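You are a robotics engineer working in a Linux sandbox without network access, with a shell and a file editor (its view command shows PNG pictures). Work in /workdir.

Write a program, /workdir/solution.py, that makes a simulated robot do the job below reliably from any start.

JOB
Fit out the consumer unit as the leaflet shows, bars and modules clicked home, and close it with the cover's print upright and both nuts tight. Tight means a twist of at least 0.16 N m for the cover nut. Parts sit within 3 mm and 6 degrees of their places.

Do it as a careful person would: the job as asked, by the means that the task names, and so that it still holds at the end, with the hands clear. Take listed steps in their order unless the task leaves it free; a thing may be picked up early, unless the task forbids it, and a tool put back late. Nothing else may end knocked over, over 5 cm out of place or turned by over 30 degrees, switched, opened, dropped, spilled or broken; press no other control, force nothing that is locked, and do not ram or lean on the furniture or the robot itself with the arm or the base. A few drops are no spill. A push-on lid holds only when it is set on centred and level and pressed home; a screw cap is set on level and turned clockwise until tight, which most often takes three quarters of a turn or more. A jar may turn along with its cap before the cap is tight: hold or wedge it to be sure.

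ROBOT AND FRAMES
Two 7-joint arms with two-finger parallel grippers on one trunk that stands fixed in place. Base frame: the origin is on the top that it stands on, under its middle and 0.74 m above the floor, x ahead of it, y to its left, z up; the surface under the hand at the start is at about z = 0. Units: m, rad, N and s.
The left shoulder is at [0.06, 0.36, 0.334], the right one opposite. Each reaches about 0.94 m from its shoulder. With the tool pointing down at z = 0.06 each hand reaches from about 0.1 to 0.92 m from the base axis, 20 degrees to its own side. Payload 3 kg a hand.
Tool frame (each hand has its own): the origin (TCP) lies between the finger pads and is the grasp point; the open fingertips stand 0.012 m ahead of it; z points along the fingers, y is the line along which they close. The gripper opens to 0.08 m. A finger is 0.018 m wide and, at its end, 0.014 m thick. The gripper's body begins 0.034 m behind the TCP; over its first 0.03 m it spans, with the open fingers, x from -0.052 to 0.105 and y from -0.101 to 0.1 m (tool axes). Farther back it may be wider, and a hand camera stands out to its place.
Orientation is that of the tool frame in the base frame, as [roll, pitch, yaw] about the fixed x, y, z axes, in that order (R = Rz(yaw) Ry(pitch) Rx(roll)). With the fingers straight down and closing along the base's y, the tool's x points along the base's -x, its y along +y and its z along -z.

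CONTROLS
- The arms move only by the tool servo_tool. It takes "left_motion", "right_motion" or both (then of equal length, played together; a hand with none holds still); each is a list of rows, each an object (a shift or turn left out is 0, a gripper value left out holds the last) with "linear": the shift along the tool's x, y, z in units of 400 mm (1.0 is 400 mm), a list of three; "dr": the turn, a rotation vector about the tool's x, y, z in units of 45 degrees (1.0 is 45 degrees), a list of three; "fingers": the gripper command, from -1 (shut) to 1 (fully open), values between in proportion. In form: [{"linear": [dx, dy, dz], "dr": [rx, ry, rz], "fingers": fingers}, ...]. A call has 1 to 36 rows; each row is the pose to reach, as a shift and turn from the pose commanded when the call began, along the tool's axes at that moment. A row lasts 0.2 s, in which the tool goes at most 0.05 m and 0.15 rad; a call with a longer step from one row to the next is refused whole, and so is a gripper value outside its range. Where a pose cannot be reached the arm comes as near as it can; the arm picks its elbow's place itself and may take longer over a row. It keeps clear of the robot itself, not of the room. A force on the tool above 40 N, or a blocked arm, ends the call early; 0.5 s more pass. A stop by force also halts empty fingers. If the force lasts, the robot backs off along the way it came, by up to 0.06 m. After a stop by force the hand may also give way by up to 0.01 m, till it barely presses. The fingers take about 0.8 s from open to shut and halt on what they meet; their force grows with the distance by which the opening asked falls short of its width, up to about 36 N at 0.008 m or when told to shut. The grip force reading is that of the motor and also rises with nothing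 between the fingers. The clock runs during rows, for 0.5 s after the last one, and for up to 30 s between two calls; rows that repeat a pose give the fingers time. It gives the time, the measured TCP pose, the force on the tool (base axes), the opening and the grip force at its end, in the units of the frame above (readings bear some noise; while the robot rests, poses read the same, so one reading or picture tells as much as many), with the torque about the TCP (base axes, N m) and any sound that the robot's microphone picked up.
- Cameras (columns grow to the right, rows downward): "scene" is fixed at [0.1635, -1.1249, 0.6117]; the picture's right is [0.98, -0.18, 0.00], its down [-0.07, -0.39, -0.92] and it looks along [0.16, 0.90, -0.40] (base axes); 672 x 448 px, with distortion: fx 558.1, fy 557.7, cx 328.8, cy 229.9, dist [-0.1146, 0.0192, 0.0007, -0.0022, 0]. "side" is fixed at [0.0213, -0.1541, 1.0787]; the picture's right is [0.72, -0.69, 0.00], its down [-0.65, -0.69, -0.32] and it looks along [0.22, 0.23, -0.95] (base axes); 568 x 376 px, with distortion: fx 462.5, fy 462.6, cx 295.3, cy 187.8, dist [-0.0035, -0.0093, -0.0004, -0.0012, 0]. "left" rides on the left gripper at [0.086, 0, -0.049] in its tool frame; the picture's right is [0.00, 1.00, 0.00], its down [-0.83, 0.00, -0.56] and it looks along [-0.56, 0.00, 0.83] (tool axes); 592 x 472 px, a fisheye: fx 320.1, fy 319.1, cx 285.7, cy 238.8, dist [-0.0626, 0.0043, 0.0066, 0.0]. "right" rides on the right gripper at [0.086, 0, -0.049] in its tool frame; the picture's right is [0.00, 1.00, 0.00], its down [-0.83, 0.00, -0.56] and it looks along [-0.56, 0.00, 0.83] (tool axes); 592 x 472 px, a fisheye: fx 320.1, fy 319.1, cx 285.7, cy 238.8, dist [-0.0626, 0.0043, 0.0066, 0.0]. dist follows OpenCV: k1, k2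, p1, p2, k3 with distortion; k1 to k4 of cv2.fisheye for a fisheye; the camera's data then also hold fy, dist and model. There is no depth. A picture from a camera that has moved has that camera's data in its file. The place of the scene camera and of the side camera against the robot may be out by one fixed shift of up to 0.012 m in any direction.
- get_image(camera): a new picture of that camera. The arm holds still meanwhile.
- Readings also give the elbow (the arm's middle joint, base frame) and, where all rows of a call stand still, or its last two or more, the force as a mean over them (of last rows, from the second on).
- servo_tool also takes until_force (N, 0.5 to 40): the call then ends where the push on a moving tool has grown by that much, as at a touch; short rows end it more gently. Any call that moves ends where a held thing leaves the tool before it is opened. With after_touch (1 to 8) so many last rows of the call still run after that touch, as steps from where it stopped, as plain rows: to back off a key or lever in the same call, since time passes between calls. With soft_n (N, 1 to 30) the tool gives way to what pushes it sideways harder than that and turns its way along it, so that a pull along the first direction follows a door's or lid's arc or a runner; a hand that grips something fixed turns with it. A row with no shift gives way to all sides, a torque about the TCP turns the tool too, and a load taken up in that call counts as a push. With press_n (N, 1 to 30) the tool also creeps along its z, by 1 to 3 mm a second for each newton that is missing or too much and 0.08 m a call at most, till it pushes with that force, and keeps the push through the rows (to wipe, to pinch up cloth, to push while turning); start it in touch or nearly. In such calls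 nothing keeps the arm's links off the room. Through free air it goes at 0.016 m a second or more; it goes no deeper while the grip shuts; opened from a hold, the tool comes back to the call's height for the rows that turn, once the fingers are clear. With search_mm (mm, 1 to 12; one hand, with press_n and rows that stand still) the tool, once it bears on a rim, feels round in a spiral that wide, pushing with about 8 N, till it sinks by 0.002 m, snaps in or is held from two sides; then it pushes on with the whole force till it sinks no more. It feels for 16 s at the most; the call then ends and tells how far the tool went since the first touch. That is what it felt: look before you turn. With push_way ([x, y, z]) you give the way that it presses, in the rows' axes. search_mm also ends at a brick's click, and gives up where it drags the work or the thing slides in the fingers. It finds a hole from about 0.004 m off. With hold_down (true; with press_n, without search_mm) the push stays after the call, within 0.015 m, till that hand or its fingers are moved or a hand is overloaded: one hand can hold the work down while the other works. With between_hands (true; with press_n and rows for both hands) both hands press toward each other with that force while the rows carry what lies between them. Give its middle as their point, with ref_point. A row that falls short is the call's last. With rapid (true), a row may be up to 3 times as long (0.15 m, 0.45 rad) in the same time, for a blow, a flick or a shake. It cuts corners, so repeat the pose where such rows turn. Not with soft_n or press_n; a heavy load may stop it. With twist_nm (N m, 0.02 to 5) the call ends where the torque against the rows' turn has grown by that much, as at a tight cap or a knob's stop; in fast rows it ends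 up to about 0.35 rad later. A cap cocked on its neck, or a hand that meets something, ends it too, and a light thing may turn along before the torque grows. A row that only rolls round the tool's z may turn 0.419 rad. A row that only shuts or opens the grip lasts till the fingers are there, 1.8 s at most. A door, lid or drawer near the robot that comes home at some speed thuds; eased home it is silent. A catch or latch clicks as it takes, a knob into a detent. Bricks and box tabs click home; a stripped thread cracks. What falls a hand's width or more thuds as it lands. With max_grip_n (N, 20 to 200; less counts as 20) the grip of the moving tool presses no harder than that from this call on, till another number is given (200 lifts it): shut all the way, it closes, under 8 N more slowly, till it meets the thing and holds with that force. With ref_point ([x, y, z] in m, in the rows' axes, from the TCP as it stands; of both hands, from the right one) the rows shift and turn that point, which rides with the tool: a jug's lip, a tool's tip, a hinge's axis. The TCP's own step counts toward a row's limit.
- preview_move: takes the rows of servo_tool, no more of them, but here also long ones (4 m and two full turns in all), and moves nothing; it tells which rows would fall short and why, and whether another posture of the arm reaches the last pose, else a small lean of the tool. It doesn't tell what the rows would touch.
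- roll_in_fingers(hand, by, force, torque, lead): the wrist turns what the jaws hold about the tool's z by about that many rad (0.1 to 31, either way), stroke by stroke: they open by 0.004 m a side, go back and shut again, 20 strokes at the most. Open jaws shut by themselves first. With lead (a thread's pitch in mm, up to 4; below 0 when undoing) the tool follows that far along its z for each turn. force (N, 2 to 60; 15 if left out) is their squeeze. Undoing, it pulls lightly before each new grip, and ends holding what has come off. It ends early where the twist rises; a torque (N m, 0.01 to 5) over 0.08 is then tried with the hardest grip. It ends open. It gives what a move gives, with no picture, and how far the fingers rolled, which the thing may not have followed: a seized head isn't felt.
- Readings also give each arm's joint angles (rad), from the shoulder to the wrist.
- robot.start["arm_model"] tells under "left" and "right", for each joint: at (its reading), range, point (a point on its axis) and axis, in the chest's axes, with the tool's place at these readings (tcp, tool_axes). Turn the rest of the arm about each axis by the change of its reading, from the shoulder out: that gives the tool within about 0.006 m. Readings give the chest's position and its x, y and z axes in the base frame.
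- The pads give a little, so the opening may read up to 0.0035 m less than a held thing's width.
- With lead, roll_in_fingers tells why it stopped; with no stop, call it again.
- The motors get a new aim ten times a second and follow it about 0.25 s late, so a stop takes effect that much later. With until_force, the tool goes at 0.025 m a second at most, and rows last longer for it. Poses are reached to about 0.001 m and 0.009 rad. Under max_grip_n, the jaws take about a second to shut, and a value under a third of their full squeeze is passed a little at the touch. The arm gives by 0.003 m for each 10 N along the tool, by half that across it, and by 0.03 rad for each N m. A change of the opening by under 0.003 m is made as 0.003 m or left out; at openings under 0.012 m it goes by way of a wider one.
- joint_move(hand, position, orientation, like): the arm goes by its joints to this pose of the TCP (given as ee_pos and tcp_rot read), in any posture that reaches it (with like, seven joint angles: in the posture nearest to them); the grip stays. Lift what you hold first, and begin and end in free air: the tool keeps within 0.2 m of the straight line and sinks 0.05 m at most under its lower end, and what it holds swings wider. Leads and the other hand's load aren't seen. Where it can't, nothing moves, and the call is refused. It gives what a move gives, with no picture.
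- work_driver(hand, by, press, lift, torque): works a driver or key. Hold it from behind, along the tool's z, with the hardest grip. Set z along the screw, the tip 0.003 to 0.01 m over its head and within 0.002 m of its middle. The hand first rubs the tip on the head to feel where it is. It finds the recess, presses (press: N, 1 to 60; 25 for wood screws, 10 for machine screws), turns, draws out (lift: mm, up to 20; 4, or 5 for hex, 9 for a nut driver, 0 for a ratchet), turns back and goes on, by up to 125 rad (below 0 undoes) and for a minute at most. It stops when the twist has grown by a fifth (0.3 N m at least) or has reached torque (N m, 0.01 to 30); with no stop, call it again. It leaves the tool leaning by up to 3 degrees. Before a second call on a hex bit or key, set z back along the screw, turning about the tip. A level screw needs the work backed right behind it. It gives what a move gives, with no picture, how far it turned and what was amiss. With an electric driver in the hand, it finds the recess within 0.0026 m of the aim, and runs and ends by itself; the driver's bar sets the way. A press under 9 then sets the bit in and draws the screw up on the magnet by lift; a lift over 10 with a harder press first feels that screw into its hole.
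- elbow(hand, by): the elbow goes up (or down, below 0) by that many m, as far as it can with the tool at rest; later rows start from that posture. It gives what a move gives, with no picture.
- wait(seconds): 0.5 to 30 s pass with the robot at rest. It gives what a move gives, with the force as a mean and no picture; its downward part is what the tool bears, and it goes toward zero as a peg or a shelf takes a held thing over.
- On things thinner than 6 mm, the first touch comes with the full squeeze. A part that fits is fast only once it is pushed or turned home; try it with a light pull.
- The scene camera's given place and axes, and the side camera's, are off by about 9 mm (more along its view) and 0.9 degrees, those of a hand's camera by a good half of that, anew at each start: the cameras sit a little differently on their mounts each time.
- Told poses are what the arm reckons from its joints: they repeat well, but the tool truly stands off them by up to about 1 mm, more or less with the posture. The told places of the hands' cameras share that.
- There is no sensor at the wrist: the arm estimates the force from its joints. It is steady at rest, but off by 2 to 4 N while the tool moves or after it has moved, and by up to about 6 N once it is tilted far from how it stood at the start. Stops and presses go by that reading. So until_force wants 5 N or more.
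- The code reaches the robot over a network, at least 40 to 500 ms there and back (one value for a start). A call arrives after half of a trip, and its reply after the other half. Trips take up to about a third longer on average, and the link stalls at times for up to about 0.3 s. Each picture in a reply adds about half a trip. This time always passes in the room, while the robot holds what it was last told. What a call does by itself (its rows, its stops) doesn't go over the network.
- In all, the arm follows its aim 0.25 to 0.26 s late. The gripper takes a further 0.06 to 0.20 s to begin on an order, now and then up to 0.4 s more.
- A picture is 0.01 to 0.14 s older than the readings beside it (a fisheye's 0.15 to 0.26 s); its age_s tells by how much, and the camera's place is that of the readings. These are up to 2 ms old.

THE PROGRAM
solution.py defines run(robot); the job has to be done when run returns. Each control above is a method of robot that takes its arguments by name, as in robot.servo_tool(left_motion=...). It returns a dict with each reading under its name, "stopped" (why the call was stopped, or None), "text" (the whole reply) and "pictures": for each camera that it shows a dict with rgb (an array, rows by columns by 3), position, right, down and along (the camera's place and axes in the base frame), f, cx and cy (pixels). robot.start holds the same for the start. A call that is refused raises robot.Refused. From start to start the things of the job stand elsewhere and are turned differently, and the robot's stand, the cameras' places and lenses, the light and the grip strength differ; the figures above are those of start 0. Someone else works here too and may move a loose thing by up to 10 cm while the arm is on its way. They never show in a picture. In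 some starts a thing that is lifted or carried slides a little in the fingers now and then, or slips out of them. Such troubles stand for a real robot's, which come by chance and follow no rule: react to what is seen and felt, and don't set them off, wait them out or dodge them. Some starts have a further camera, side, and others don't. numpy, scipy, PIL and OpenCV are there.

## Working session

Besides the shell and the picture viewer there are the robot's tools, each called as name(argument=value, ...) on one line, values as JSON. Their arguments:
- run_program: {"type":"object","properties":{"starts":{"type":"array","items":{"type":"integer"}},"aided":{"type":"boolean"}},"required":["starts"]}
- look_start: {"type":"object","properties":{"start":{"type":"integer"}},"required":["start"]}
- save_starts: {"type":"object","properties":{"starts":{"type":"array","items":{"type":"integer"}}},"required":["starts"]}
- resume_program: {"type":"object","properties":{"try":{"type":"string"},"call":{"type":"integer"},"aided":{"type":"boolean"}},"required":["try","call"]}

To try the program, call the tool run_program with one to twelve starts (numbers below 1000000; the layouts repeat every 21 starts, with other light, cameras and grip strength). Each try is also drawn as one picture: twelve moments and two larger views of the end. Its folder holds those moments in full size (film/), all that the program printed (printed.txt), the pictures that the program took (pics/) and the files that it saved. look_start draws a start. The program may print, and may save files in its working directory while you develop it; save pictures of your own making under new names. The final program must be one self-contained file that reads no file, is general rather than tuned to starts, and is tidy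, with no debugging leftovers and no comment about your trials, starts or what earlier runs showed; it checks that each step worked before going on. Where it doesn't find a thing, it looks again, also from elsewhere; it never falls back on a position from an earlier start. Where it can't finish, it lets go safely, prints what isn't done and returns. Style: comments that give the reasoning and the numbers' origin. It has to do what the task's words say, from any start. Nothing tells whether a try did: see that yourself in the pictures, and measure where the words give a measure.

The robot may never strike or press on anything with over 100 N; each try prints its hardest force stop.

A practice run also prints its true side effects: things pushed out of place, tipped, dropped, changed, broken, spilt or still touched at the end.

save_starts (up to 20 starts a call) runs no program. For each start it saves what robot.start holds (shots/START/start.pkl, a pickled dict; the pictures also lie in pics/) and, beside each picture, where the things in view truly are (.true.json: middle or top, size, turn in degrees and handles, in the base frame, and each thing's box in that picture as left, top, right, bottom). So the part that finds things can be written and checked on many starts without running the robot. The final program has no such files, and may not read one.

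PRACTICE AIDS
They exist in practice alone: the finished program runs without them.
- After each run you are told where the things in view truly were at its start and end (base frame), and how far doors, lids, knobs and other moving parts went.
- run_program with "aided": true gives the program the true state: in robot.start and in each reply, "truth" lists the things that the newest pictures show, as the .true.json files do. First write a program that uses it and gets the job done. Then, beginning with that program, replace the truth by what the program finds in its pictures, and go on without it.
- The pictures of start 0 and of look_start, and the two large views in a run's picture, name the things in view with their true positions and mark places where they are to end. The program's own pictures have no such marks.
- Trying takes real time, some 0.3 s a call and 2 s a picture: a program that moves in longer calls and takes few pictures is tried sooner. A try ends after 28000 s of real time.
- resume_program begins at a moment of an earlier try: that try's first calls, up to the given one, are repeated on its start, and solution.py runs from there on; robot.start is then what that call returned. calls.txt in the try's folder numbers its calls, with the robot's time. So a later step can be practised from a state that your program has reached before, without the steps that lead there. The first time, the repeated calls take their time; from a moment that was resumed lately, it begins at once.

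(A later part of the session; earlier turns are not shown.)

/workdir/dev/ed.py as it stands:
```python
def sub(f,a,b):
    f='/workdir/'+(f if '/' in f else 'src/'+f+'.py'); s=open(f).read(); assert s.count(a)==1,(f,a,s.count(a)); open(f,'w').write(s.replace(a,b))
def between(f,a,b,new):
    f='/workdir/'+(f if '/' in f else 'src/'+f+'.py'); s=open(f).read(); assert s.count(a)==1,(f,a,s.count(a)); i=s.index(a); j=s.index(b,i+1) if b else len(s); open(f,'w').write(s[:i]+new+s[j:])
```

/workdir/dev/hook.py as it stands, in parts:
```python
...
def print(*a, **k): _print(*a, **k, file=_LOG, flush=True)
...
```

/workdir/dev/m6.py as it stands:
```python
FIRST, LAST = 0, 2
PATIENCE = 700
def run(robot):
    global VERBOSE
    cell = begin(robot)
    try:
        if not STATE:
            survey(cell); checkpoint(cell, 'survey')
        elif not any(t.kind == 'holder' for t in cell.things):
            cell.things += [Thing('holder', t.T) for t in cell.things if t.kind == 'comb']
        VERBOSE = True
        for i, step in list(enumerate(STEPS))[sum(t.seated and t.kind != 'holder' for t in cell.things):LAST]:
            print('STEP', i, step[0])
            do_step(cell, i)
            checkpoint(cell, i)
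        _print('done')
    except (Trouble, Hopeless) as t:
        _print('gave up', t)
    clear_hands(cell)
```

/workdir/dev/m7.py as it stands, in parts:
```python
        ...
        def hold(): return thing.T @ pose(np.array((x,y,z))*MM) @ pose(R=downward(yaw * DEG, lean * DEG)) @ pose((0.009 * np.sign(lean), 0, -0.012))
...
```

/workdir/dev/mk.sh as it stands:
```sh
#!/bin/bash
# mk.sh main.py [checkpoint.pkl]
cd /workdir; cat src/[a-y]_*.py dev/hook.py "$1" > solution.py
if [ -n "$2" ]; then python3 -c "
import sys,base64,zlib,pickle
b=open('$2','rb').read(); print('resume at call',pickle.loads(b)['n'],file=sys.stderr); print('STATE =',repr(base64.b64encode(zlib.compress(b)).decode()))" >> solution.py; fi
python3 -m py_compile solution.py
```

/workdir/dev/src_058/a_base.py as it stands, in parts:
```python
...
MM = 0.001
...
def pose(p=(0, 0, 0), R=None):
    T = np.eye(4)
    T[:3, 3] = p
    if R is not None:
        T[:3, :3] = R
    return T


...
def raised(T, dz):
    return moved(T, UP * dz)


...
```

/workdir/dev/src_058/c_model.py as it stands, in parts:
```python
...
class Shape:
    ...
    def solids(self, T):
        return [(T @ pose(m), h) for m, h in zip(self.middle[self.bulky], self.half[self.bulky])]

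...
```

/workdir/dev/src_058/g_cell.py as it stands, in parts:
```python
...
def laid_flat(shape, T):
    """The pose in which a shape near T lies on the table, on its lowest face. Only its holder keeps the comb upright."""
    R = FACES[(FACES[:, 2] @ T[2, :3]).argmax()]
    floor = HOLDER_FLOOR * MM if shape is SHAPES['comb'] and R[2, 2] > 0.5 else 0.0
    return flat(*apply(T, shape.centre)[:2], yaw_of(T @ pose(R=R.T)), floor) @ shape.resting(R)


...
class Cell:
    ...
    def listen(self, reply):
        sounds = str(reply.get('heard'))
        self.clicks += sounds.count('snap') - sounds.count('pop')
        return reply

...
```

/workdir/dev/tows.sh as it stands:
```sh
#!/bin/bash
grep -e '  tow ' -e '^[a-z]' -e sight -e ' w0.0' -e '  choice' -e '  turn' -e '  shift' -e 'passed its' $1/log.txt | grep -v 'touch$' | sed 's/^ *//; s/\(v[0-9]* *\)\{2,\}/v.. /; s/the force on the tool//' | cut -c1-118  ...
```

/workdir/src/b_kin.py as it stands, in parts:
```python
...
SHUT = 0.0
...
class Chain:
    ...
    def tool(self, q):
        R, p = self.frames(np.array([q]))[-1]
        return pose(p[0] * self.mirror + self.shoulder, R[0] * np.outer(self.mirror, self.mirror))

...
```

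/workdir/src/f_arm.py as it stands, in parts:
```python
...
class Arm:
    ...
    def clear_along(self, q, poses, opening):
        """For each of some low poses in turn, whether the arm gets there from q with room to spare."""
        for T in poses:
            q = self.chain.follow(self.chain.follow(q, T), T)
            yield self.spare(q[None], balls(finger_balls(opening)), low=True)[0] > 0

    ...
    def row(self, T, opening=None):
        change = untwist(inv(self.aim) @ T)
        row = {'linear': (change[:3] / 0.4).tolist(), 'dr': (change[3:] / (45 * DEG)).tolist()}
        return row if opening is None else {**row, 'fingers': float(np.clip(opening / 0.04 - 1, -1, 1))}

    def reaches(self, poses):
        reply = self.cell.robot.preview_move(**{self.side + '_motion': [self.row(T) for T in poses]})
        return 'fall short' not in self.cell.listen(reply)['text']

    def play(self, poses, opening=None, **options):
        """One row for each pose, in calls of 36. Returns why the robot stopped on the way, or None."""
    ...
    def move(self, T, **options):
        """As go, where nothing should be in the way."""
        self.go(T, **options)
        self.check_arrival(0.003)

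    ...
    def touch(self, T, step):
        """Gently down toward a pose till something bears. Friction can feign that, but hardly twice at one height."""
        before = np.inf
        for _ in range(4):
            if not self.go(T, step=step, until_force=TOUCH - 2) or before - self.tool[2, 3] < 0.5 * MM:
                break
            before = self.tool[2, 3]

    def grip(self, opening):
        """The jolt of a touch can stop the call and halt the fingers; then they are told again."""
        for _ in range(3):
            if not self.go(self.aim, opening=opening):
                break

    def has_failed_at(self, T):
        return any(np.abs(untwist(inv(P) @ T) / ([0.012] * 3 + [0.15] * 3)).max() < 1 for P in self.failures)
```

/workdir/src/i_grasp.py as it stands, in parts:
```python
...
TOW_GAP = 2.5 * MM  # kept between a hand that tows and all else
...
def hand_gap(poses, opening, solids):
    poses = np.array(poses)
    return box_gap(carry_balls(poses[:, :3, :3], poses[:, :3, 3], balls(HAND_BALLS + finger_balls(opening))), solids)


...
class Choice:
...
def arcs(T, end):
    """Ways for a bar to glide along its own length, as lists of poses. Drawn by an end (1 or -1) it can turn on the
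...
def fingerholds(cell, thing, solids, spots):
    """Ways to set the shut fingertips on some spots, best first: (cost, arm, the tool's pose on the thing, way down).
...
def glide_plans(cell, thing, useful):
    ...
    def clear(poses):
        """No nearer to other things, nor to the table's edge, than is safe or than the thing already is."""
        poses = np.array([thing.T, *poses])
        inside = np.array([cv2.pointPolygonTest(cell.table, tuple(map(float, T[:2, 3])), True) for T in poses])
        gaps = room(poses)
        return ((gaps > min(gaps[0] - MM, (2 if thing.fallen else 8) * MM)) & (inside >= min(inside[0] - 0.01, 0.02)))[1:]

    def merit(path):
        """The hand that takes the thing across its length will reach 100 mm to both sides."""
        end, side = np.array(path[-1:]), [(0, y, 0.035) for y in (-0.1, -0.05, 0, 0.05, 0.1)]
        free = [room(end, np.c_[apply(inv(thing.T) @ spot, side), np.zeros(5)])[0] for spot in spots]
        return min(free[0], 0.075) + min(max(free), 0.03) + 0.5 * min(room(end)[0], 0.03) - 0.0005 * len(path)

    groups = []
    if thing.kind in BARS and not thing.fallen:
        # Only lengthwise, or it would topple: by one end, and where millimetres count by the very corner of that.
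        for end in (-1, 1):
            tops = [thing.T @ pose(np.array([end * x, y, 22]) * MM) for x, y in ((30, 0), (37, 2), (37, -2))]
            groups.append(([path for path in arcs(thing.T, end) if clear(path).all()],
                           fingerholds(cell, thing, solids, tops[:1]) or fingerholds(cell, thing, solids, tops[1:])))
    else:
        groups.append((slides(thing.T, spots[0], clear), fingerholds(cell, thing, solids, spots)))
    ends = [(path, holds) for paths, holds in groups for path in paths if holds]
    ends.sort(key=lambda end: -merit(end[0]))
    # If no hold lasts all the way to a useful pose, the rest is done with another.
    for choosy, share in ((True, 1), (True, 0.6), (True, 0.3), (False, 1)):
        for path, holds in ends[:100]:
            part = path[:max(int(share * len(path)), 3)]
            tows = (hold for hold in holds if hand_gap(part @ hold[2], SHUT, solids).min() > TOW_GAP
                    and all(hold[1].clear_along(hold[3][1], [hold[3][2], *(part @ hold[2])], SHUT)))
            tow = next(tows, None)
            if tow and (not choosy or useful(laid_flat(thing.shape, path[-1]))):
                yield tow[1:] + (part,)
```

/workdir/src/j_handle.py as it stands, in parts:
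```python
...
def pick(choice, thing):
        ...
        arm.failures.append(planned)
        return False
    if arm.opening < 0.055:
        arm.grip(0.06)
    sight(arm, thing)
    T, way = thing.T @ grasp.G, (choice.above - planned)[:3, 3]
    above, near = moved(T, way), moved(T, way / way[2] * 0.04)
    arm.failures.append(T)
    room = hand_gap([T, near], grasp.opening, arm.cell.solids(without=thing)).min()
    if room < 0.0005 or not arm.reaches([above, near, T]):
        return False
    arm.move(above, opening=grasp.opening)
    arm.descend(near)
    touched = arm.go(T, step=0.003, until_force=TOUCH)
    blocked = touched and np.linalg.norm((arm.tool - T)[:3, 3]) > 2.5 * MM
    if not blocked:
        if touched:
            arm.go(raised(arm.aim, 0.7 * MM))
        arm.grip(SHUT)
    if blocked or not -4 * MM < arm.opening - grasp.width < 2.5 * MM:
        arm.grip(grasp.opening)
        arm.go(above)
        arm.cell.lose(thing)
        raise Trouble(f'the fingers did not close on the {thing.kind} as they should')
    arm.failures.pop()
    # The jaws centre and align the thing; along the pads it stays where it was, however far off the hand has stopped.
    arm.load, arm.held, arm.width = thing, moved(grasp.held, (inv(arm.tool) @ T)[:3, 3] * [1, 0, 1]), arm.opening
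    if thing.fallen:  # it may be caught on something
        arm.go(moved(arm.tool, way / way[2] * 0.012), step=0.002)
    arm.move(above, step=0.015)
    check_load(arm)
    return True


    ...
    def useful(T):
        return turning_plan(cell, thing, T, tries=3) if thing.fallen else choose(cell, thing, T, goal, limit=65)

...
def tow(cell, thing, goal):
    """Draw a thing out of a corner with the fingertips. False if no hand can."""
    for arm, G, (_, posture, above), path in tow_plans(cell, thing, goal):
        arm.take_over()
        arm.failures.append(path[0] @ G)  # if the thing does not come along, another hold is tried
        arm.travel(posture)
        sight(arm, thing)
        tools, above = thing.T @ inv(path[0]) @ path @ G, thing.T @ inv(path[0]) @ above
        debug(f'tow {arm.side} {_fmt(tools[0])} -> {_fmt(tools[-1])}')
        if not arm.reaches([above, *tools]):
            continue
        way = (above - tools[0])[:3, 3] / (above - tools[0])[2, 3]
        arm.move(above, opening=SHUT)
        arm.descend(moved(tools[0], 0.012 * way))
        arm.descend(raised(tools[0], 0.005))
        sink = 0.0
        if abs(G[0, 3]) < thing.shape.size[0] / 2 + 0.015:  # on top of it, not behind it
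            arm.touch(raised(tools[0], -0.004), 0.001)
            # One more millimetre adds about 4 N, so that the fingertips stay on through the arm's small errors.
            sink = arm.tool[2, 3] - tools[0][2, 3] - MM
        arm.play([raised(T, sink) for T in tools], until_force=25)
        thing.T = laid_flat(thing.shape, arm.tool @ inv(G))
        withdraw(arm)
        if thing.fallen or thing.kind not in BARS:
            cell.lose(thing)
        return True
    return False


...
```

run_program(starts=[7,28,6,16], aided=true)

```text
start 7: the program ran to its end; ended at 561 s after 288 calls; force stops 0; side effects: none; picture: runs/064_start7/film.png
truly, at the start (base frame, m): cable inlet middle [0.165, 0.02, 0.012], turned -55.0 degrees; cable inlet middle [0.211, 0.028, 0.012], turned -93.0 degrees; comb busbar middle [0.485, -0.22, 0.015], turned -90.0 degrees; consumer unit cover middle [0.391, 0.407, 0.028], turned -87.0 degrees; neutral bar middle [0.257, 0.255, 0.011], turned -105.0 degrees; earth bar middle [0.173, 0.373, 0.011], turned -80.0 degrees; red main switch middle [0.386, -0.303, 0.037], turned -86.0 degrees; yellow trip switch middle [0.394, -0.146, 0.037], turned -67.0 degrees; purple marked breaker middle [0.226, -0.309, 0.037], turned -93.0 degrees; blue marked breaker middle [0.195, -0.093, 0.037], turned -121.0 degrees; blue marked breaker middle [0.285, -0.349, 0.037], turned -89.0 degrees; black marked breaker middle [0.146, -0.228, 0.037], turned -110.0 degrees; green marked breaker middle [0.251, -0.397, 0.037], turned -95.0 degrees; green marked breaker middle [0.25, -0.205, 0.037], turned -85.0 degrees; stair timer module middle [0.406, -0.249, 0.035], turned -76.0 degrees; blank module middle [0.408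, -0.355, 0.033], turned -91.0 degrees
truly, at the end (base frame, m): cable inlet middle [0.165, 0.02, 0.012], turned -55.0 degrees; cable inlet middle [0.211, 0.028, 0.012], turned -93.0 degrees; comb busbar middle [0.485, -0.22, 0.015], turned -90.0 degrees; consumer unit cover middle [0.392, 0.407, 0.028], turned -87.0 degrees; neutral bar middle [0.422, 0.11, 0.036], turned -90.0 degrees; earth bar middle [0.422, -0.01, 0.036], turned -90.0 degrees; red main switch middle [0.386, -0.303, 0.037], turned -86.0 degrees; yellow trip switch middle [0.394, -0.146, 0.037], turned -67.0 degrees; purple marked breaker middle [0.226, -0.309, 0.037], turned -93.0 degrees; blue marked breaker middle [0.195, -0.093, 0.037], turned -121.0 degrees; blue marked breaker middle [0.285, -0.349, 0.037], turned -89.0 degrees; black marked breaker middle [0.146, -0.228, 0.037], turned -110.0 degrees; green marked breaker middle [0.251, -0.397, 0.037], turned -95.0 degrees; green marked breaker middle [0.25, -0.205, 0.037], turned -85.0 degrees; stair timer module middle [0.406, -0.249, 0.035], turned -76.0 degrees; blank module middle [0.408, -0.355, 0.033], turned -91.0 degrees
done

start 28: the program ran to its end; ended at 870 s after 398 calls; force stops 0; side effects: none; picture: runs/064_start28/film.png
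truly, at the start (base frame, m): cable inlet middle [0.165, 0.02, 0.012], turned -55.0 degrees; cable inlet middle [0.211, 0.028, 0.012], turned -93.0 degrees; comb busbar middle [0.485, -0.22, 0.015], turned -90.0 degrees; consumer unit cover middle [0.391, 0.407, 0.028], turned -87.0 degrees; neutral bar middle [0.257, 0.255, 0.011], turned -105.0 degrees; earth bar middle [0.173, 0.373, 0.011], turned -80.0 degrees; red main switch middle [0.386, -0.303, 0.037], turned -86.0 degrees; yellow trip switch middle [0.394, -0.147, 0.037], turned -67.0 degrees; purple marked breaker middle [0.226, -0.309, 0.037], turned -93.0 degrees; blue marked breaker middle [0.195, -0.093, 0.037], turned -121.0 degrees; blue marked breaker middle [0.285, -0.349, 0.037], turned -89.0 degrees; black marked breaker middle [0.146, -0.228, 0.037], turned -110.0 degrees; green marked breaker middle [0.251, -0.397, 0.037], turned -95.0 degrees; green marked breaker middle [0.25, -0.205, 0.037], turned -85.0 degrees; stair timer module middle [0.406, -0.249, 0.035], turned -77.0 degrees; blank module middle [0.408, -0.355, 0.033], turned -91.0 degrees
truly, at the end (base frame, m): cable inlet middle [0.165, 0.02, 0.012], turned -55.0 degrees; cable inlet middle [0.211, 0.028, 0.012], turned -93.0 degrees; comb busbar middle [0.485, -0.22, 0.015], turned -90.0 degrees; consumer unit cover middle [0.393, 0.407, 0.028], turned -86.0 degrees; neutral bar middle [0.422, 0.11, 0.036], turned -90.0 degrees; earth bar middle [0.177, 0.354, 0.011], turned -80.0 degrees; red main switch middle [0.386, -0.303, 0.037], turned -86.0 degrees; yellow trip switch middle [0.394, -0.147, 0.037], turned -67.0 degrees; purple marked breaker middle [0.226, -0.309, 0.037], turned -93.0 degrees; blue marked breaker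 middle [0.195, -0.093, 0.037], turned -121.0 degrees; blue marked breaker middle [0.285, -0.349, 0.037], turned -89.0 degrees; black marked breaker middle [0.146, -0.228, 0.037], turned -110.0 degrees; green marked breaker middle [0.251, -0.397, 0.037], turned -95.0 degrees; green marked breaker middle [0.25, -0.205, 0.037], turned -85.0 degrees; stair timer module middle [0.406, -0.249, 0.035], turned -77.0 degrees; blank module middle [0.408, -0.355, 0.033], turned -91.0 degrees
gave up the job has taken far too long

start 6: the program ran to its end; ended at 443 s after 197 calls; force stops 0; side effects: none; picture: runs/064_start6/film.png
truly, at the start (base frame, m): cable inlet middle [0.165, 0.042, 0.012], turned -95.0 degrees; cable inlet middle [0.221, 0.144, 0.012], turned -112.0 degrees; comb busbar middle [0.485, -0.17, 0.015], turned -90.0 degrees; consumer unit cover middle [0.4, 0.431, 0.028], turned -93.0 degrees; neutral bar middle [0.254, 0.352, 0.011], turned -118.0 degrees; earth bar middle [0.188, 0.44, 0.011], turned -101.0 degrees; red main switch middle [0.378, -0.241, 0.037], turned -78.0 degrees; yellow trip switch middle [0.379, -0.099, 0.037], turned -101.0 degrees; purple marked breaker middle [0.143, -0.126, 0.037], turned -57.0 degrees; blue marked breaker middle [0.272, -0.078, 0.037], turned -110.0 degrees; blue marked breaker middle [0.193, -0.288, 0.037], turned -111.0 degrees; black marked breaker middle [0.25, -0.219, 0.037], turned -118.0 degrees; green marked breaker middle [0.281, -0.366, 0.037], turned -88.0 degrees; green marked breaker middle [0.269, -0.149, 0.037], turned -96.0 degrees; stair timer module middle [0.386, -0.156, 0.035], turned -88.0 degrees; blank module middle [0.302, -0.299, 0.033], turned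 -100.0 degrees
truly, at the end (base frame, m): cable inlet middle [0.165, 0.042, 0.012], turned -95.0 degrees; cable inlet middle [0.221, 0.144, 0.012], turned -112.0 degrees; comb busbar middle [0.485, -0.17, 0.015], turned -90.0 degrees; consumer unit cover middle [0.4, 0.431, 0.028], turned -93.0 degrees; neutral bar middle [0.422, 0.16, 0.036], turned -90.0 degrees; earth bar middle [0.422, 0.04, 0.036], turned 90.0 degrees; red main switch middle [0.378, -0.241, 0.037], turned -78.0 degrees; yellow trip switch middle [0.379, -0.099, 0.037], turned -101.0 degrees; purple marked breaker middle [0.143, -0.126, 0.037], turned -57.0 degrees; blue marked breaker middle [0.272, -0.078, 0.037], turned -110.0 degrees; blue marked breaker middle [0.193, -0.288, 0.037], turned -111.0 degrees; black marked breaker middle [0.25, -0.219, 0.037], turned -118.0 degrees; green marked breaker middle [0.281, -0.366, 0.037], turned -88.0 degrees; green marked breaker middle [0.269, -0.149, 0.037], turned -96.0 degrees; stair timer module middle [0.386, -0.156, 0.035], turned -88.0 degrees; blank module middle [0.302, -0.299, 0.033], turned -100.0 degrees
done

start 16: the program ran to its end; ended at 407 s after 267 calls; force stops 0; side effects: none; picture: runs/064_start16/film.png
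truly, at the start (base frame, m): cable inlet middle [0.175, 0.044, 0.012], turned -74.0 degrees; cable inlet middle [0.223, -0.015, 0.012], turned -118.0 degrees; comb busbar middle [0.485, -0.27, 0.015], turned -90.0 degrees; consumer unit cover middle [0.436, 0.38, 0.028], turned -107.0 degrees; neutral bar middle [0.243, 0.173, 0.011], turned -114.0 degrees; earth bar middle [0.192, 0.413, 0.011], turned -118.0 degrees; red main switch middle [0.397, -0.336, 0.037], turned -92.0 degrees; yellow trip switch middle [0.397, -0.22, 0.037], turned -108.0 degrees; purple marked breaker middle [0.177, -0.22, 0.037], turned -125.0 degrees; blue marked breaker middle [0.197, -0.129, 0.037], turned -103.0 degrees; blue marked breaker middle [0.284, -0.371, 0.037], turned -108.0 degrees; black marked breaker middle [0.276, -0.202, 0.037], turned -72.0 degrees; green marked breaker middle [0.264, -0.48, 0.037], turned -109.0 degrees; green marked breaker middle [0.272, -0.296, 0.037], turned -95.0 degrees; stair timer module middle [0.409, -0.281, 0.035], turned -88.0 degrees; blank module middle [0.391, -0.396, 0.033], turned -99.0 degrees
truly, at the end (base frame, m): cable inlet middle [0.175, 0.044, 0.012], turned -74.0 degrees; cable inlet middle [0.223, -0.015, 0.012], turned -118.0 degrees; comb busbar middle [0.485, -0.27, 0.015], turned -90.0 degrees; consumer unit cover middle [0.436, 0.38, 0.028], turned -107.0 degrees; neutral bar middle [0.422, 0.06, 0.036], turned -90.0 degrees; earth bar middle [0.422, -0.06, 0.036], turned 90.0 degrees; red main switch middle [0.397, -0.336, 0.037], turned -92.0 degrees; yellow trip switch middle [0.397, -0.22, 0.037], turned -108.0 degrees; purple marked breaker middle [0.177, -0.22, 0.037], turned -125.0 degrees; blue marked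 breaker middle [0.197, -0.129, 0.037], turned -103.0 degrees; blue marked breaker middle [0.284, -0.371, 0.037], turned -108.0 degrees; black marked breaker middle [0.276, -0.202, 0.037], turned -72.0 degrees; green marked breaker middle [0.264, -0.48, 0.037], turned -109.0 degrees; green marked breaker middle [0.272, -0.296, 0.037], turned -95.0 degrees; stair timer module middle [0.409, -0.281, 0.035], turned -88.0 degrees; blank module middle [0.391, -0.396, 0.033], turned -99.0 degrees
done
```

```bash
cd /workdir; for s in 7 28 6 16; do echo == $s; dev/tows.sh runs/064_start$s; done
```

```text
== 7
choice right cost 20 q [ 1.1  0.5  0.1  1.8 -0.1  0.8  0. ] [257.1 255.9  16.6] yaw -104.7 tilt 0.0 
v23   sight neutral 0.98 -0.9 0.8 0.0 0 -0 -3
v26   sight earth 0.87 0.6 0.8 -0.2 0 -0 -4
tow right [181.4 336.9  36.8] yaw -19.8 tilt 35.0 -> [185.  317.3  36.8] yaw -19.8 tilt 35.0 
v27   sight earth 0.94 -0.1 1.4 -0.1 0 -0 -6
tow right [181.3 325.5  36.8] yaw -50.0 tilt 30.0 -> [179.1 205.9  36.8] yaw -65.0 tilt 30.0 
v28   sight earth 1.00 -0.6 -0.6 -0.1 -0 -0 3
tow left [183.8 325.5  36.7] yaw -154.9 tilt 45.0 -> [153.4 148.4  36.7] yaw 175.1 tilt 45.0 
v29   sight earth 0.94 0.3 0.4 -0.1 -0 0 -2
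tow right [181.1 325.7  36.6] yaw -50.0 tilt 30.0 -> [180.2 176.2  36.6] yaw -65.0 tilt 30.0 
v30   sight earth 0.96 -0.2 -1.2 -0.0 -0 -0 -23
tow left [182.3 325.1  36.5] yaw -156.3 tilt 45.0 -> [194.4 246.   36.6] yaw -156.3 tilt 45.0 
v31   sight earth 0.88 0.4 1.4 -0.1 0 0 26
tow right [181.1 325.2  36.5] yaw -34.8 tilt 30.0 -> [197.6 277.6  36.5] yaw -26.5 tilt 30.0 
v32   sight earth 0.94 -0.1 -0.1 -0.1 0 -0 -4
tow right [181.2 325.5  36.5] yaw -50.0 tilt 30.0 -> [175.9 225.9  36.5] yaw -66.7 tilt 30.0 
v33   sight earth 0.94 -0.1 -0.0 -0.1 0 -0 0
tow right [181.2 325.6  36.4] yaw -50.0 tilt 30.0 -> [230.1 261.1  36.4] yaw -18.0 tilt 30.0 
v34   sight earth 0.97 -0.1 -1.3 -0.0 -0 -0 -21
tow left [182.4 324.8  36.3] yaw -156.2 tilt 45.0 -> [197.6 226.   36.4] yaw -156.2 tilt 45.0 
v35   sight earth 0.92 -0.1 1.2 -0.0 0 0 21
tow right [181.  325.7  36.4] yaw -50.0 tilt 30.0 -> [193.1 308.3  36.4] yaw -36.7 tilt 30.0 
v36   sight earth 0.92 -0.1 0.0 -0.0 0 0 0
tow right [181.  325.8  36.3] yaw -50.0 tilt 30.0 -> [191.  307.6  36.3] yaw -40.0 tilt 30.0 
v37   sight earth 0.88 0.1 -0.1 -0.0 0 0 1
tow right [180.7 325.3  36.3] yaw -34.9 tilt 30.0 -> [188.6 306.5  36.3] yaw -28.2 tilt 30.0 
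v38   sight earth 0.84 -0.1 0.1 -0.1 0 0 -2
tow right [181.8 324.5  36.3] yaw -20.0 tilt 35.0 -> [185.2 304.8  36.3] yaw -20.0 tilt 35.0 
v39   sight earth 1.00 0.7 -0.2 0.0 0 -0 1
tow right [187.5 305.2  36.9] yaw -155.1 tilt 45.0 -> [127.  137.3  36.9] yaw 159.9 tilt 45.0 
choice right cost 37 q [1.2 0.4 0.2 2.1 0.  0.9 0.4] [142.4 163.   18.4] yaw -125.4 tilt 15.0 
v40   sight earth 1.00 -0.1 -0.6 -0.1 0 -0 10
== 28
choice right cost 20 q [ 1.1  0.5  0.1  1.8 -0.1  0.8  0. ] [256.8 255.2  16.7] yaw -104.9 tilt 0.0 
v23   sight neutral 0.98 -1.7 0.4 0.1 0 -0 6
v26   sight earth 0.88 -0.1 0.6 -0.1 0 -0 1
tow right [181.1 337.5  36.9] yaw -19.5 tilt 35.0 -> [184.8 317.9  36.9] yaw -19.5 tilt 35.0 
v27   sight earth 0.96 -0.9 -0.3 -0.1 0 -0 1
tow right [180.9 326.1  36.8] yaw -49.6 tilt 30.0 -> [179.5 206.4  36.8] yaw -64.6 tilt 30.0 
v28   sight earth 1.00 0.5 0.0 -0.0 -0 -0 -0
tow left [184.1 325.2  36.8] yaw -154.6 tilt 45.0 -> [154.4 148.   36.8] yaw 175.4 tilt 45.0 
v29   sight earth 0.85 0.0 -1.5 0.0 -0 -0 -4
tow left [182.5 324.8  36.8] yaw -154.9 tilt 45.0 -> [154.6 177.3  36.8] yaw 175.1 tilt 45.0 
v30   sight earth 1.00 0.0 1.5 -0.0 -0 -0 1
tow left [184.  325.1  36.8] yaw -154.8 tilt 45.0 -> [198.2 246.3  36.8] yaw -154.8 tilt 45.0 
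v31   sight earth 0.89 -0.5 -0.0 -0.0 0 0 2
tow right [180.6 325.7  36.8] yaw -34.7 tilt 30.0 -> [197.2 278.2  36.8] yaw -26.4 tilt 30.0 
v32   sight earth 0.95 -0.2 0.1 -0.1 0 -0 0
tow right [180.9 326.2  36.7] yaw -49.7 tilt 30.0 -> [176.2 226.6  36.7] yaw -66.3 tilt 30.0 
v33   sight earth 0.95 -0.1 -0.0 -0.1 -0 0 -0
tow right [180.9 326.4  36.6] yaw -49.7 tilt 30.0 -> [185.7 246.6  36.6] yaw -57.7 tilt 30.0 
v34   sight earth 0.88 0.3 0.1 -0.1 0 -0 -1
tow right [180.7 325.8  36.5] yaw -34.7 tilt 30.0 -> [198.9 268.3  36.5] yaw -27.2 tilt 30.0 
v35   sight earth 0.94 -0.3 0.0 -0.1 0 -0 1
tow right [181.  326.5  36.4] yaw -49.7 tilt 30.0 -> [193.2 309.1  36.5] yaw -36.3 tilt 30.0 
v36   sight earth 0.94 0.2 0.1 -0.1 0 0 0
tow right [181.1 326.3  36.4] yaw -49.7 tilt 30.0 -> [191.2 308.2  36.4] yaw -39.7 tilt 30.0 
v37   sight earth 0.89 -0.1 -0.2 -0.1 0 0 -1
tow right [180.5 326.   36.3] yaw -34.7 tilt 30.0 -> [188.5 307.2  36.3] yaw -28.0 tilt 30.0 
v38   sight earth 0.93 -0.1 -0.1 -0.0 0 0 1
tow right [180.8 326.5  36.3] yaw -49.6 tilt 30.0 -> [190.9 308.4  36.3] yaw -39.6 tilt 30.0 
v39   sight earth 0.88 0.3 0.1 -0.1 0 0 -0
tow right [180.6 325.8  36.2] yaw -34.6 tilt 30.0 -> [189.1 307.2  36.2] yaw -27.1 tilt 30.0 
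earth: the right arm refuses to go on
v40   sight earth 1.00 0.7 0.2 0.0 -0 -0 -3
tow left [187.5 318.   36.2] yaw -169.8 tilt 45.0 -> [241.3 286.7  36.2] yaw -124.9 tilt 44.9 
v41   sight earth 1.00 0.0 0.0 0.0 0 -0 4
tow right [182.6 315.1  36.2] yaw 115.5 tilt 45.0 -> [209.7 167.5  36.1] yaw 115.5 tilt 45.0 
v42   sight earth 1.00 0.1 -0.0 0.0 -0 -0 -6
tow left [187.5 317.9  36.2] yaw -169.9 tilt 44.9 -> [203.2 229.3  36.1] yaw -169.9 tilt 44.9 
v43   sight earth 1.00 0.2 -0.1 0.0 -0 0 4
tow left [187.3 316.2  36.2] yaw 145.3 tilt 45.0 -> [184.6 165.4  36.1] yaw 130.3 tilt 45.0 
v44   sight earth 1.00 -0.4 -0.0 0.0 -0 -0 -1
== 6
v22   sight neutral 0.79 -0.5 1.9 0.0 0 -0 -10
tow right [237.7 327.9  36.6] yaw 136.4 tilt 20.0 -> [230.8 235.8  36.6] yaw 166.4 tilt 20.0 
v23   sight neutral 0.75 0.2 -1.6 -0.0 0 0 2
tow right [239.2 326.   37.2] yaw 106.6 tilt 35.0 -> [182.3 155.5  37.3] yaw 121.6 tilt 35.0 
[212] servo r 181.2 156.1 37.0 F 0 1 7 w0.0  
choice right cost 15 q [ 1.2  0.4  0.1  2.2 -0.1  0.6  0.1] [188.7 184.9  16.5] yaw -103.7 tilt 0.0 
v24   sight neutral 0.94 -0.1 0.2 0.1 0 -0 3
v27   sight earth 0.98 -0.1 0.1 -0.0 -0 -0 8
tow right [184.1 409.2  36.9] yaw 154.2 tilt 45.0 -> [206.5 363.1  36.9] yaw -172.4 tilt 45.0 
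v28   sight earth 0.98 -0.1 0.3 0.0 0 -0 -9
tow left [196.  469.2  36.9] yaw -176.3 tilt 45.0 -> [184.3 410.3  37. ] yaw -176.3 tilt 45.0 
v29   sight earth 0.94 0.2 -0.5 -0.0 0 0 5
tow left [183.1 411.7  36.8] yaw 168.7 tilt 45.0 -> [236.1 483.6  36.8] yaw 138.7 tilt 45.0 
[372] servo l 234.9 483.8 36.9 F 0 0 6 w0.0  
choice left cost 48 q [-0.6 -0.2 -0.1  2.9  0.1  1.   0.1] [213.6 462.6  19.4] yaw -131.1 tilt 30.0 
v30   sight earth 1.00 0.2 -0.3 0.0 0 0 0
== 16
choice right cost 34 q [1.2 0.3 0.  2.2 0.  0.7 0.1] [241.7 172.6  27.6] yaw -113.9 tilt 0.0 
v23   sight neutral 0.95 0.2 1.4 -0.0 -0 -0 -4
v26   sight earth 0.95 -0.4 0.2 0.0 0 0 1
tow left [207.8 439.   37.2] yaw 167.2 tilt 45.0 -> [193.8 412.4  37.2] yaw 167.2 tilt 45.0 
v27   sight earth 0.99 -1.3 -0.8 0.0 0 -0 -3
tow left [194.1 415.2  36.9] yaw -163.0 tilt 45.0 -> [253.7 433.   36.9] yaw 152.0 tilt 45.0 
choice left cost 54 q [-1.  -0.2  0.7  2.9  0.1  1.  -0.2] [222.3 425.   19.4] yaw -163.2 tilt 30.0 
v28   sight earth 1.00 1.0 0.7 0.0 0 0 24
```

```bash
cd /workdir; grep -n -A12 'v27 ' runs/064_start28/log.txt | cut -c1-220 | head -40; grep -c preview runs/064_start28/calls.txt; grep preview runs/064_start28/calls.txt | tail -3 | cut -c1-300; grep -B3 -A3 'refuses' runs/064_start28/log.txt | cut -c1-260
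```

```text
25:   v27   sight earth 0.96 -0.9 -0.3 -0.1 0 -0 1
26-   tow right [180.9 326.1  36.8] yaw -49.6 tilt 30.0 -> [179.5 206.4  36.8] yaw -64.6 tilt 30.0 
27-   v28   sight earth 1.00 0.5 0.0 -0.0 -0 -0 -0
28-   tow left [184.1 325.2  36.8] yaw -154.6 tilt 45.0 -> [154.4 148.   36.8] yaw 175.4 tilt 45.0 
29-   v29   sight earth 0.85 0.0 -1.5 0.0 -0 -0 -4
30-   tow left [182.5 324.8  36.8] yaw -154.9 tilt 45.0 -> [154.6 177.3  36.8] yaw 175.1 tilt 45.0 
31-   v30   sight earth 1.00 0.0 1.5 -0.0 -0 -0 1
32-   tow left [184.  325.1  36.8] yaw -154.8 tilt 45.0 -> [198.2 246.3  36.8] yaw -154.8 tilt 45.0 
33-   v31   sight earth 0.89 -0.5 -0.0 -0.0 0 0 2
34-   tow right [180.6 325.7  36.8] yaw -34.7 tilt 30.0 -> [197.2 278.2  36.8] yaw -26.4 tilt 30.0 
35-   v32   sight earth 0.95 -0.2 0.1 -0.1 0 -0 0
36-   tow right [180.9 326.2  36.7] yaw -49.7 tilt 30.0 -> [176.2 226.6  36.7] yaw -66.3 tilt 30.0 
37-   v33   sight earth 0.95 -0.1 -0.0 -0.1 -0 0 -0
56
376 836.4 s preview_move
380 839.6 s preview_move
389 856.4 s preview_move
   v39   sight earth 0.88 0.3 0.1 -0.1 0 0 -0
   tow right [180.6 325.8  36.2] yaw -34.6 tilt 30.0 -> [189.1 307.2  36.2] yaw -27.1 tilt 30.0 
   !! joint_move was refused: it found no way there; nothing moved
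earth: the right arm refuses to go on
   v40   sight earth 1.00 0.7 0.2 0.0 -0 -0 -3
   tow left [187.5 318.   36.2] yaw -169.8 tilt 45.0 -> [241.3 286.7  36.2] yaw -124.9 tilt 44.9 
   v41   sight earth 1.00 0.0 0.0 0.0 0 -0 4
```

```bash
cd /workdir; cat >> dev/hook.py <<'EOF'
def _reaches(self, poses):
    reply = self.cell.robot.preview_move(**{self.side + '_motion': [self.row(T) for T in poses]})
    ok = 'fall short' not in self.cell.listen(reply)['text']
    if not ok: print('   preview:', f'w{self.opening*1000:.0f}', reply['text'][:330])
    return ok
Arm.reaches = _reaches
EOF
echo
```

```text
(no output)
```

```bash
cd /workdir; sed -i 's/^PATIENCE = 700/PATIENCE = 420/' dev/m6.py; dev/mk.sh dev/m6.py runs/064_start28/ck_0.pkl; grep checkpoint runs/064_start28/log.txt
```

```text
== checkpoint survey after call 75 clock 124 cpu 66
== checkpoint 0 after call 107 clock 204 cpu 69resume at call 107
```

resume_program(try="064_start28", call=107, aided=true)

```text
start 28: the program ran to its end; ended at 507 s after 116 calls; force stops 0; side effects: none; picture: runs/065_start28/film.png
truly, at the start (base frame, m): cable inlet middle [0.165, 0.02, 0.012], turned -55.0 degrees; cable inlet middle [0.211, 0.028, 0.012], turned -93.0 degrees; comb busbar middle [0.485, -0.22, 0.015], turned -90.0 degrees; consumer unit cover middle [0.391, 0.407, 0.028], turned -87.0 degrees; neutral bar middle [0.257, 0.255, 0.011], turned -105.0 degrees; earth bar middle [0.173, 0.373, 0.011], turned -80.0 degrees; red main switch middle [0.386, -0.303, 0.037], turned -86.0 degrees; yellow trip switch middle [0.394, -0.147, 0.037], turned -67.0 degrees; purple marked breaker middle [0.226, -0.309, 0.037], turned -93.0 degrees; blue marked breaker middle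 [0.195, -0.093, 0.037], turned -121.0 degrees; blue marked breaker middle [0.285, -0.349, 0.037], turned -89.0 degrees; black marked breaker middle [0.146, -0.228, 0.037], turned -110.0 degrees; green marked breaker middle [0.251, -0.397, 0.037], turned -95.0 degrees; green marked breaker middle [0.25, -0.205, 0.037], turned -85.0 degrees; stair timer module middle [0.406, -0.249, 0.035], turned -77.0 degrees; blank module middle [0.408, -0.355, 0.033], turned -91.0 degrees
truly, at the end (base frame, m): cable inlet middle [0.165, 0.02, 0.012], turned -55.0 degrees; cable inlet middle [0.211, 0.028, 0.012], turned -93.0 degrees; comb busbar middle [0.485, -0.22, 0.015], turned -90.0 degrees; consumer unit cover middle [0.393, 0.407, 0.028], turned -87.0 degrees; neutral bar middle [0.422, 0.11, 0.036], turned -90.0 degrees; earth bar middle [0.181, 0.324, 0.011], turned -82.0 degrees; red main switch middle [0.386, -0.303, 0.037], turned -86.0 degrees; yellow trip switch middle [0.394, -0.147, 0.037], turned -67.0 degrees; purple marked breaker middle [0.226, -0.309, 0.037], turned -93.0 degrees; blue marked breaker middle [0.195, -0.093, 0.037], turned -121.0 degrees; blue marked breaker middle [0.285, -0.349, 0.037], turned -89.0 degrees; black marked breaker middle [0.146, -0.228, 0.037], turned -110.0 degrees; green marked breaker middle [0.251, -0.397, 0.037], turned -95.0 degrees; green marked breaker middle [0.25, -0.205, 0.037], turned -85.0 degrees; stair timer module middle [0.406, -0.249, 0.035], turned -77.0 degrees; blank module middle [0.408, -0.355, 0.033], turned -91.0 degrees
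gave up the job has taken far too long
```

```bash
cd /workdir; grep -e ' tow ' -e preview runs/065_start28/log.txt | cut -c1-330
```

```text
   tow right [181.3 337.7  37. ] yaw -19.5 tilt 35.0 -> [184.9 318.1  37. ] yaw -19.5 tilt 35.0 
   tow right [180.3 326.3  36.8] yaw -49.6 tilt 30.0 -> [179.  206.6  36.8] yaw -64.6 tilt 30.0 
   preview: w0 right hand would fall short: row 2, 3, 4, 5, 6, 7, 8, 9, 10, 11, 12, 13, 14 (row 2: the arm would meet the robot's body; short by 0.053 m and 0.0 rad; another posture of the arm reaches the last pose)
   tow left [183.2 325.4  36.8] yaw -154.7 tilt 45.0 -> [153.4 148.3  36.8] yaw 175.3 tilt 45.0 
   preview: w80 left hand would fall short: row 2, 3, 4, 5, 6, 7, 8, 9, 10, 11, 12, 13, 14, 15, 16, 17, 18, 19, 20 (row 2: the arm would meet the robot's body; short by 0.025 m and 0.0 rad; another posture of the arm reaches the last pose)
   tow right [180.  326.5  36.7] yaw -49.6 tilt 30.0 -> [180.1 177.   36.7] yaw -64.6 tilt 30.0 
   preview: w0 right hand would fall short: row 2, 3, 4, 5, 6, 7, 8, 9, 10, 11, 12, 13, 14, 15, 16, 17 (row 2: the arm would meet the robot's body; short by 0.053 m and 0.0 rad; another posture of the arm reaches the last pose)
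   tow left [183.2 325.5  36.7] yaw -154.7 tilt 45.0 -> [197.6 246.8  36.7] yaw -154.7 tilt 45.0 
   preview: w80 left hand would fall short: row 2, 3, 4, 5, 6, 7, 8, 9, 10 (row 2: the arm would meet the robot's body; short by 0.025 m and 0.0 rad; another posture of the arm reaches the last pose)
   tow right [179.8 326.1  36.7] yaw -34.6 tilt 30.0 -> [196.4 278.6  36.7] yaw -26.3 tilt 30.0 
   preview: w0 right hand would fall short: row 2, 3, 4, 5, 6 (row 2: the arm would meet the robot's body; short by 0.053 m and 0.0 rad; another posture of the arm reaches the last pose)
   tow right [180.1 326.1  36.6] yaw -49.6 tilt 30.0 -> [175.4 226.5  36.6] yaw -66.3 tilt 30.0 
   preview: w0 right hand would fall short: row 2, 3, 4, 5, 6, 7, 8, 9, 10, 11, 12 (row 2: the arm would meet the robot's body; short by 0.055 m and 0.0 rad; another posture of the arm reaches the last pose)
   tow right [180.  326.1  36.5] yaw -49.6 tilt 30.0 -> [229.4 261.9  36.5] yaw -17.6 tilt 30.0 
   preview: w0 right hand would fall short: row 2, 3, 4, 5, 6 (row 2: the arm would meet the robot's body; short by 0.055 m and 0.0 rad; another posture of the arm reaches the last pose)
   tow left [181.7 325.2  36.5] yaw -154.6 tilt 45.0 -> [199.7 226.8  36.5] yaw -154.6 tilt 45.0 
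   preview: w80 left hand would fall short: row 2, 3, 4, 5, 6, 7, 8, 9, 10, 11, 12 (row 2: the arm would meet the robot's body; short by 0.028 m and 0.0 rad; another posture of the arm reaches the last pose)
   tow right [180.  326.9  36.5] yaw -49.7 tilt 30.0 -> [192.2 309.5  36.5] yaw -36.3 tilt 30.0 
   preview: w0 right hand would fall short: row 2, 3, 4 (row 2: the arm would meet the robot's body; short by 0.055 m and 0.0 rad; another posture of the arm reaches the last pose)
   tow right [180.  326.9  36.4] yaw -49.7 tilt 30.0 -> [190.1 308.8  36.4] yaw -39.7 tilt 30.0 
   preview: w0 right hand would fall short: row 2, 3, 4 (row 2: the arm would meet the robot's body; short by 0.055 m and 0.0 rad; another posture of the arm reaches the last pose)
   tow right [179.3 326.3  36.4] yaw -34.7 tilt 30.0 -> [187.3 307.5  36.4] yaw -28.0 tilt 30.0 
   preview: w0 right hand would fall short: row 2, 3, 4 (row 2: the arm would meet the robot's body; short by 0.053 m and 0.0 rad; another posture of the arm reaches the last pose)
   tow right [179.7 327.   36.3] yaw -49.6 tilt 30.0 -> [189.9 308.9  36.3] yaw -39.6 tilt 30.0 
   preview: w0 right hand would fall short: row 2, 3, 4 (row 2: the arm would meet the robot's body; short by 0.055 m and 0.0 rad; another posture of the arm reaches the last pose)
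   tow right [179.4 326.6  36.3] yaw -34.6 tilt 30.0 -> [187.9 308.   36.3] yaw -27.1 tilt 30.0 
   preview: w0 right hand would fall short: row 2, 3, 4 (row 2: the arm would meet the robot's body; short by 0.053 m and 0.0 rad; another posture of the arm reaches the last pose)
   tow right [180.4 325.2  36.4] yaw -19.6 tilt 35.0 -> [183.5 295.3  36.4] yaw -22.6 tilt 35.0 
```

```bash
cd /workdir; python3 - <<'EOF'
exec(open('/workdir/dev/ed.py').read())
between('i_grasp',"        # Only lengthwise, or it would topple","    else:\n        groups.append((slides",'''        # Only lengthwise, or it would topple: by one end, and hard by an arm's base by the outer corner of that.
        for end in (-1, 1):
            tops = [thing.T @ pose(np.array([end * x, y, 22]) * MM) for x, y in ((30, 0), (36, 0), (37, 2), (37, -2))]
            top = max(tops, key=lambda T: min(*np.linalg.norm(T[:2, 3] - bases, axis=1), 0.135))
            paths = [path for path in arcs(thing.T, end) if clear(path).all()]
            groups.append((paths, fingerholds(cell, thing, solids, [top])))
''')
sub('i_grasp','''            tows = (hold for hold in holds if hand_gap(part @ hold[2], SHUT, solids).min() > TOW_GAP
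                    and all(hold[1].clear_along(hold[3][1], [hold[3][2], *(part @ hold[2])], SHUT)))
            tow = next(tows, None)
            if tow and (not choosy or useful(laid_flat(thing.shape, path[-1]))):
                yield tow[1:] + (part,)''','''            tows = ((arm, G, way, part) for _, arm, G, way in holds
                    if hand_gap(part @ G, SHUT, solids).min() > TOW_GAP and not arm.has_failed_at(part[0] @ G)
                    and all(arm.clear_along(way[1], [way[2], *(part @ G)], SHUT)))
            tow = next(tows, None)
            if tow and (not choosy or useful(laid_flat(thing.shape, path[-1]))):
                yield tow''')
sub('j_handle','''        if not arm.reaches([above, *tools]):
            continue
        way = (above - tools[0])[:3, 3] / (above - tools[0])[2, 3]
        arm.move(above, opening=SHUT)
''','''        arm.grip(SHUT)
        if not arm.reaches([above, *tools]):
            continue
        way = (above - tools[0])[:3, 3] / (above - tools[0])[2, 3]
        arm.move(above)
''')
between('j_handle',"        sink = 0.0\n","        arm.play([raised(T, sink)",'''        arm.touch(raised(tools[0], -0.004), 0.001)
        # One more millimetre adds about 4 N, so that the fingertips stay on through the arm's small errors.
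        sink = arm.tool[2, 3] - tools[0][2, 3] - MM
''')
sub('j_handle','''    room = hand_gap([T, near], grasp.opening, arm.cell.solids(without=thing)).min()
    if room < 0.0005 or not arm.reaches([above, near, T]):
        return False
    arm.move(above, opening=grasp.opening)
''','''    arm.grip(grasp.opening)
    room = hand_gap([T, near], grasp.opening, arm.cell.solids(without=thing)).min()
    if room < 0.0005 or not arm.reaches([above, near, T]):
        return False
    arm.move(above)
''')
EOF
grep -n "reaches(" src/*.py; sed -n '/^def tow_plans/,/^def shift/p' src/j_handle.py; sed -i 's/^PATIENCE = 420/PATIENCE = 600/' dev/m6.py; dev/mk.sh dev/m6.py runs/064_start28/ck_0.pkl
```

```text
src/f_arm.py:170:    def reaches(self, poses):
src/j_handle.py:52:    if room < 0.0005 or not arm.reaches([above, near, T]):
src/j_handle.py:260:        if not arm.reaches([above, *tools]):
src/k_seat.py:64:    if not arm.reaches([raised(T, entry + 0.02), raised(T, -0.008)]):
src/l_close.py:15:    if arm.reaches([front]):  # grey on grey hardly shows, so the comb is measured over the wood
def tow_plans(cell, thing, goal):
    def useful(T):
        return turning_plan(cell, thing, T, tries=3) if thing.fallen else choose(cell, thing, T, goal, limit=65)

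    return itertools.islice(glide_plans(cell, thing, useful), 0, 60, 3)


def tow(cell, thing, goal):
    """Draw a thing out of a corner with the fingertips. False if no hand can."""
    for arm, G, (_, posture, above), path in tow_plans(cell, thing, goal):
        arm.take_over()
        arm.failures.append(path[0] @ G)  # if the thing does not come along, another hold is tried
        arm.travel(posture)
        sight(arm, thing)
        tools, above = thing.T @ inv(path[0]) @ path @ G, thing.T @ inv(path[0]) @ above
        debug(f'tow {arm.side} {_fmt(tools[0])} -> {_fmt(tools[-1])}')
        arm.grip(SHUT)
        if not arm.reaches([above, *tools]):
            continue
        way = (above - tools[0])[:3, 3] / (above - tools[0])[2, 3]
        arm.move(above)
        arm.descend(moved(tools[0], 0.012 * way))
        arm.descend(raised(tools[0], 0.005))
        arm.touch(raised(tools[0], -0.004), 0.001)
        # One more millimetre adds about 4 N, so that the fingertips stay on through the arm's small errors.
        sink = arm.tool[2, 3] - tools[0][2, 3] - MM
        arm.play([raised(T, sink) for T in tools], until_force=25)
        thing.T = laid_flat(thing.shape, arm.tool @ inv(G))
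        withdraw(arm)
        if thing.fallen or thing.kind not in BARS:
            cell.lose(thing)
        return True
    return False


def shift(cell, thing, goal):resume at call 107
```

resume_program(try="064_start28", call=107, aided=true)

```text
start 28: the program ran to its end; ended at 491 s after 127 calls; force stops 0; side effects: none; picture: runs/066_start28/film.png
truly, at the start (base frame, m): cable inlet middle [0.165, 0.02, 0.012], turned -55.0 degrees; cable inlet middle [0.211, 0.028, 0.012], turned -93.0 degrees; comb busbar middle [0.485, -0.22, 0.015], turned -90.0 degrees; consumer unit cover middle [0.391, 0.407, 0.028], turned -87.0 degrees; neutral bar middle [0.257, 0.255, 0.011], turned -105.0 degrees; earth bar middle [0.173, 0.373, 0.011], turned -80.0 degrees; red main switch middle [0.386, -0.303, 0.037], turned -86.0 degrees; yellow trip switch middle [0.394, -0.147, 0.037], turned -67.0 degrees; purple marked breaker middle [0.226, -0.309, 0.037], turned -93.0 degrees; blue marked breaker middle [0.195, -0.093, 0.037], turned -121.0 degrees; blue marked breaker middle [0.285, -0.349, 0.037], turned -89.0 degrees; black marked breaker middle [0.146, -0.228, 0.037], turned -110.0 degrees; green marked breaker middle [0.251, -0.397, 0.037], turned -95.0 degrees; green marked breaker middle [0.25, -0.205, 0.037], turned -85.0 degrees; stair timer module middle [0.406, -0.249, 0.035], turned -77.0 degrees; blank module middle [0.408, -0.355, 0.033], turned -91.0 degrees
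truly, at the end (base frame, m): cable inlet middle [0.165, 0.02, 0.012], turned -55.0 degrees; cable inlet middle [0.211, 0.028, 0.012], turned -93.0 degrees; comb busbar middle [0.485, -0.22, 0.015], turned -90.0 degrees; consumer unit cover middle [0.392, 0.407, 0.028], turned -87.0 degrees; neutral bar middle [0.422, 0.11, 0.036], turned -90.0 degrees; earth bar middle [0.422, -0.01, 0.036], turned -90.0 degrees; red main switch middle [0.386, -0.303, 0.037], turned -86.0 degrees; yellow trip switch middle [0.394, -0.147, 0.037], turned -67.0 degrees; purple marked breaker middle [0.226, -0.309, 0.037], turned -93.0 degrees; blue marked breaker middle [0.195, -0.093, 0.037], turned -121.0 degrees; blue marked breaker middle [0.285, -0.349, 0.037], turned -89.0 degrees; black marked breaker middle [0.146, -0.228, 0.037], turned -110.0 degrees; green marked breaker middle [0.251, -0.397, 0.037], turned -95.0 degrees; green marked breaker middle [0.25, -0.205, 0.037], turned -85.0 degrees; stair timer module middle [0.406, -0.249, 0.035], turned -77.0 degrees; blank module middle [0.408, -0.355, 0.033], turned -91.0 degrees
done
```

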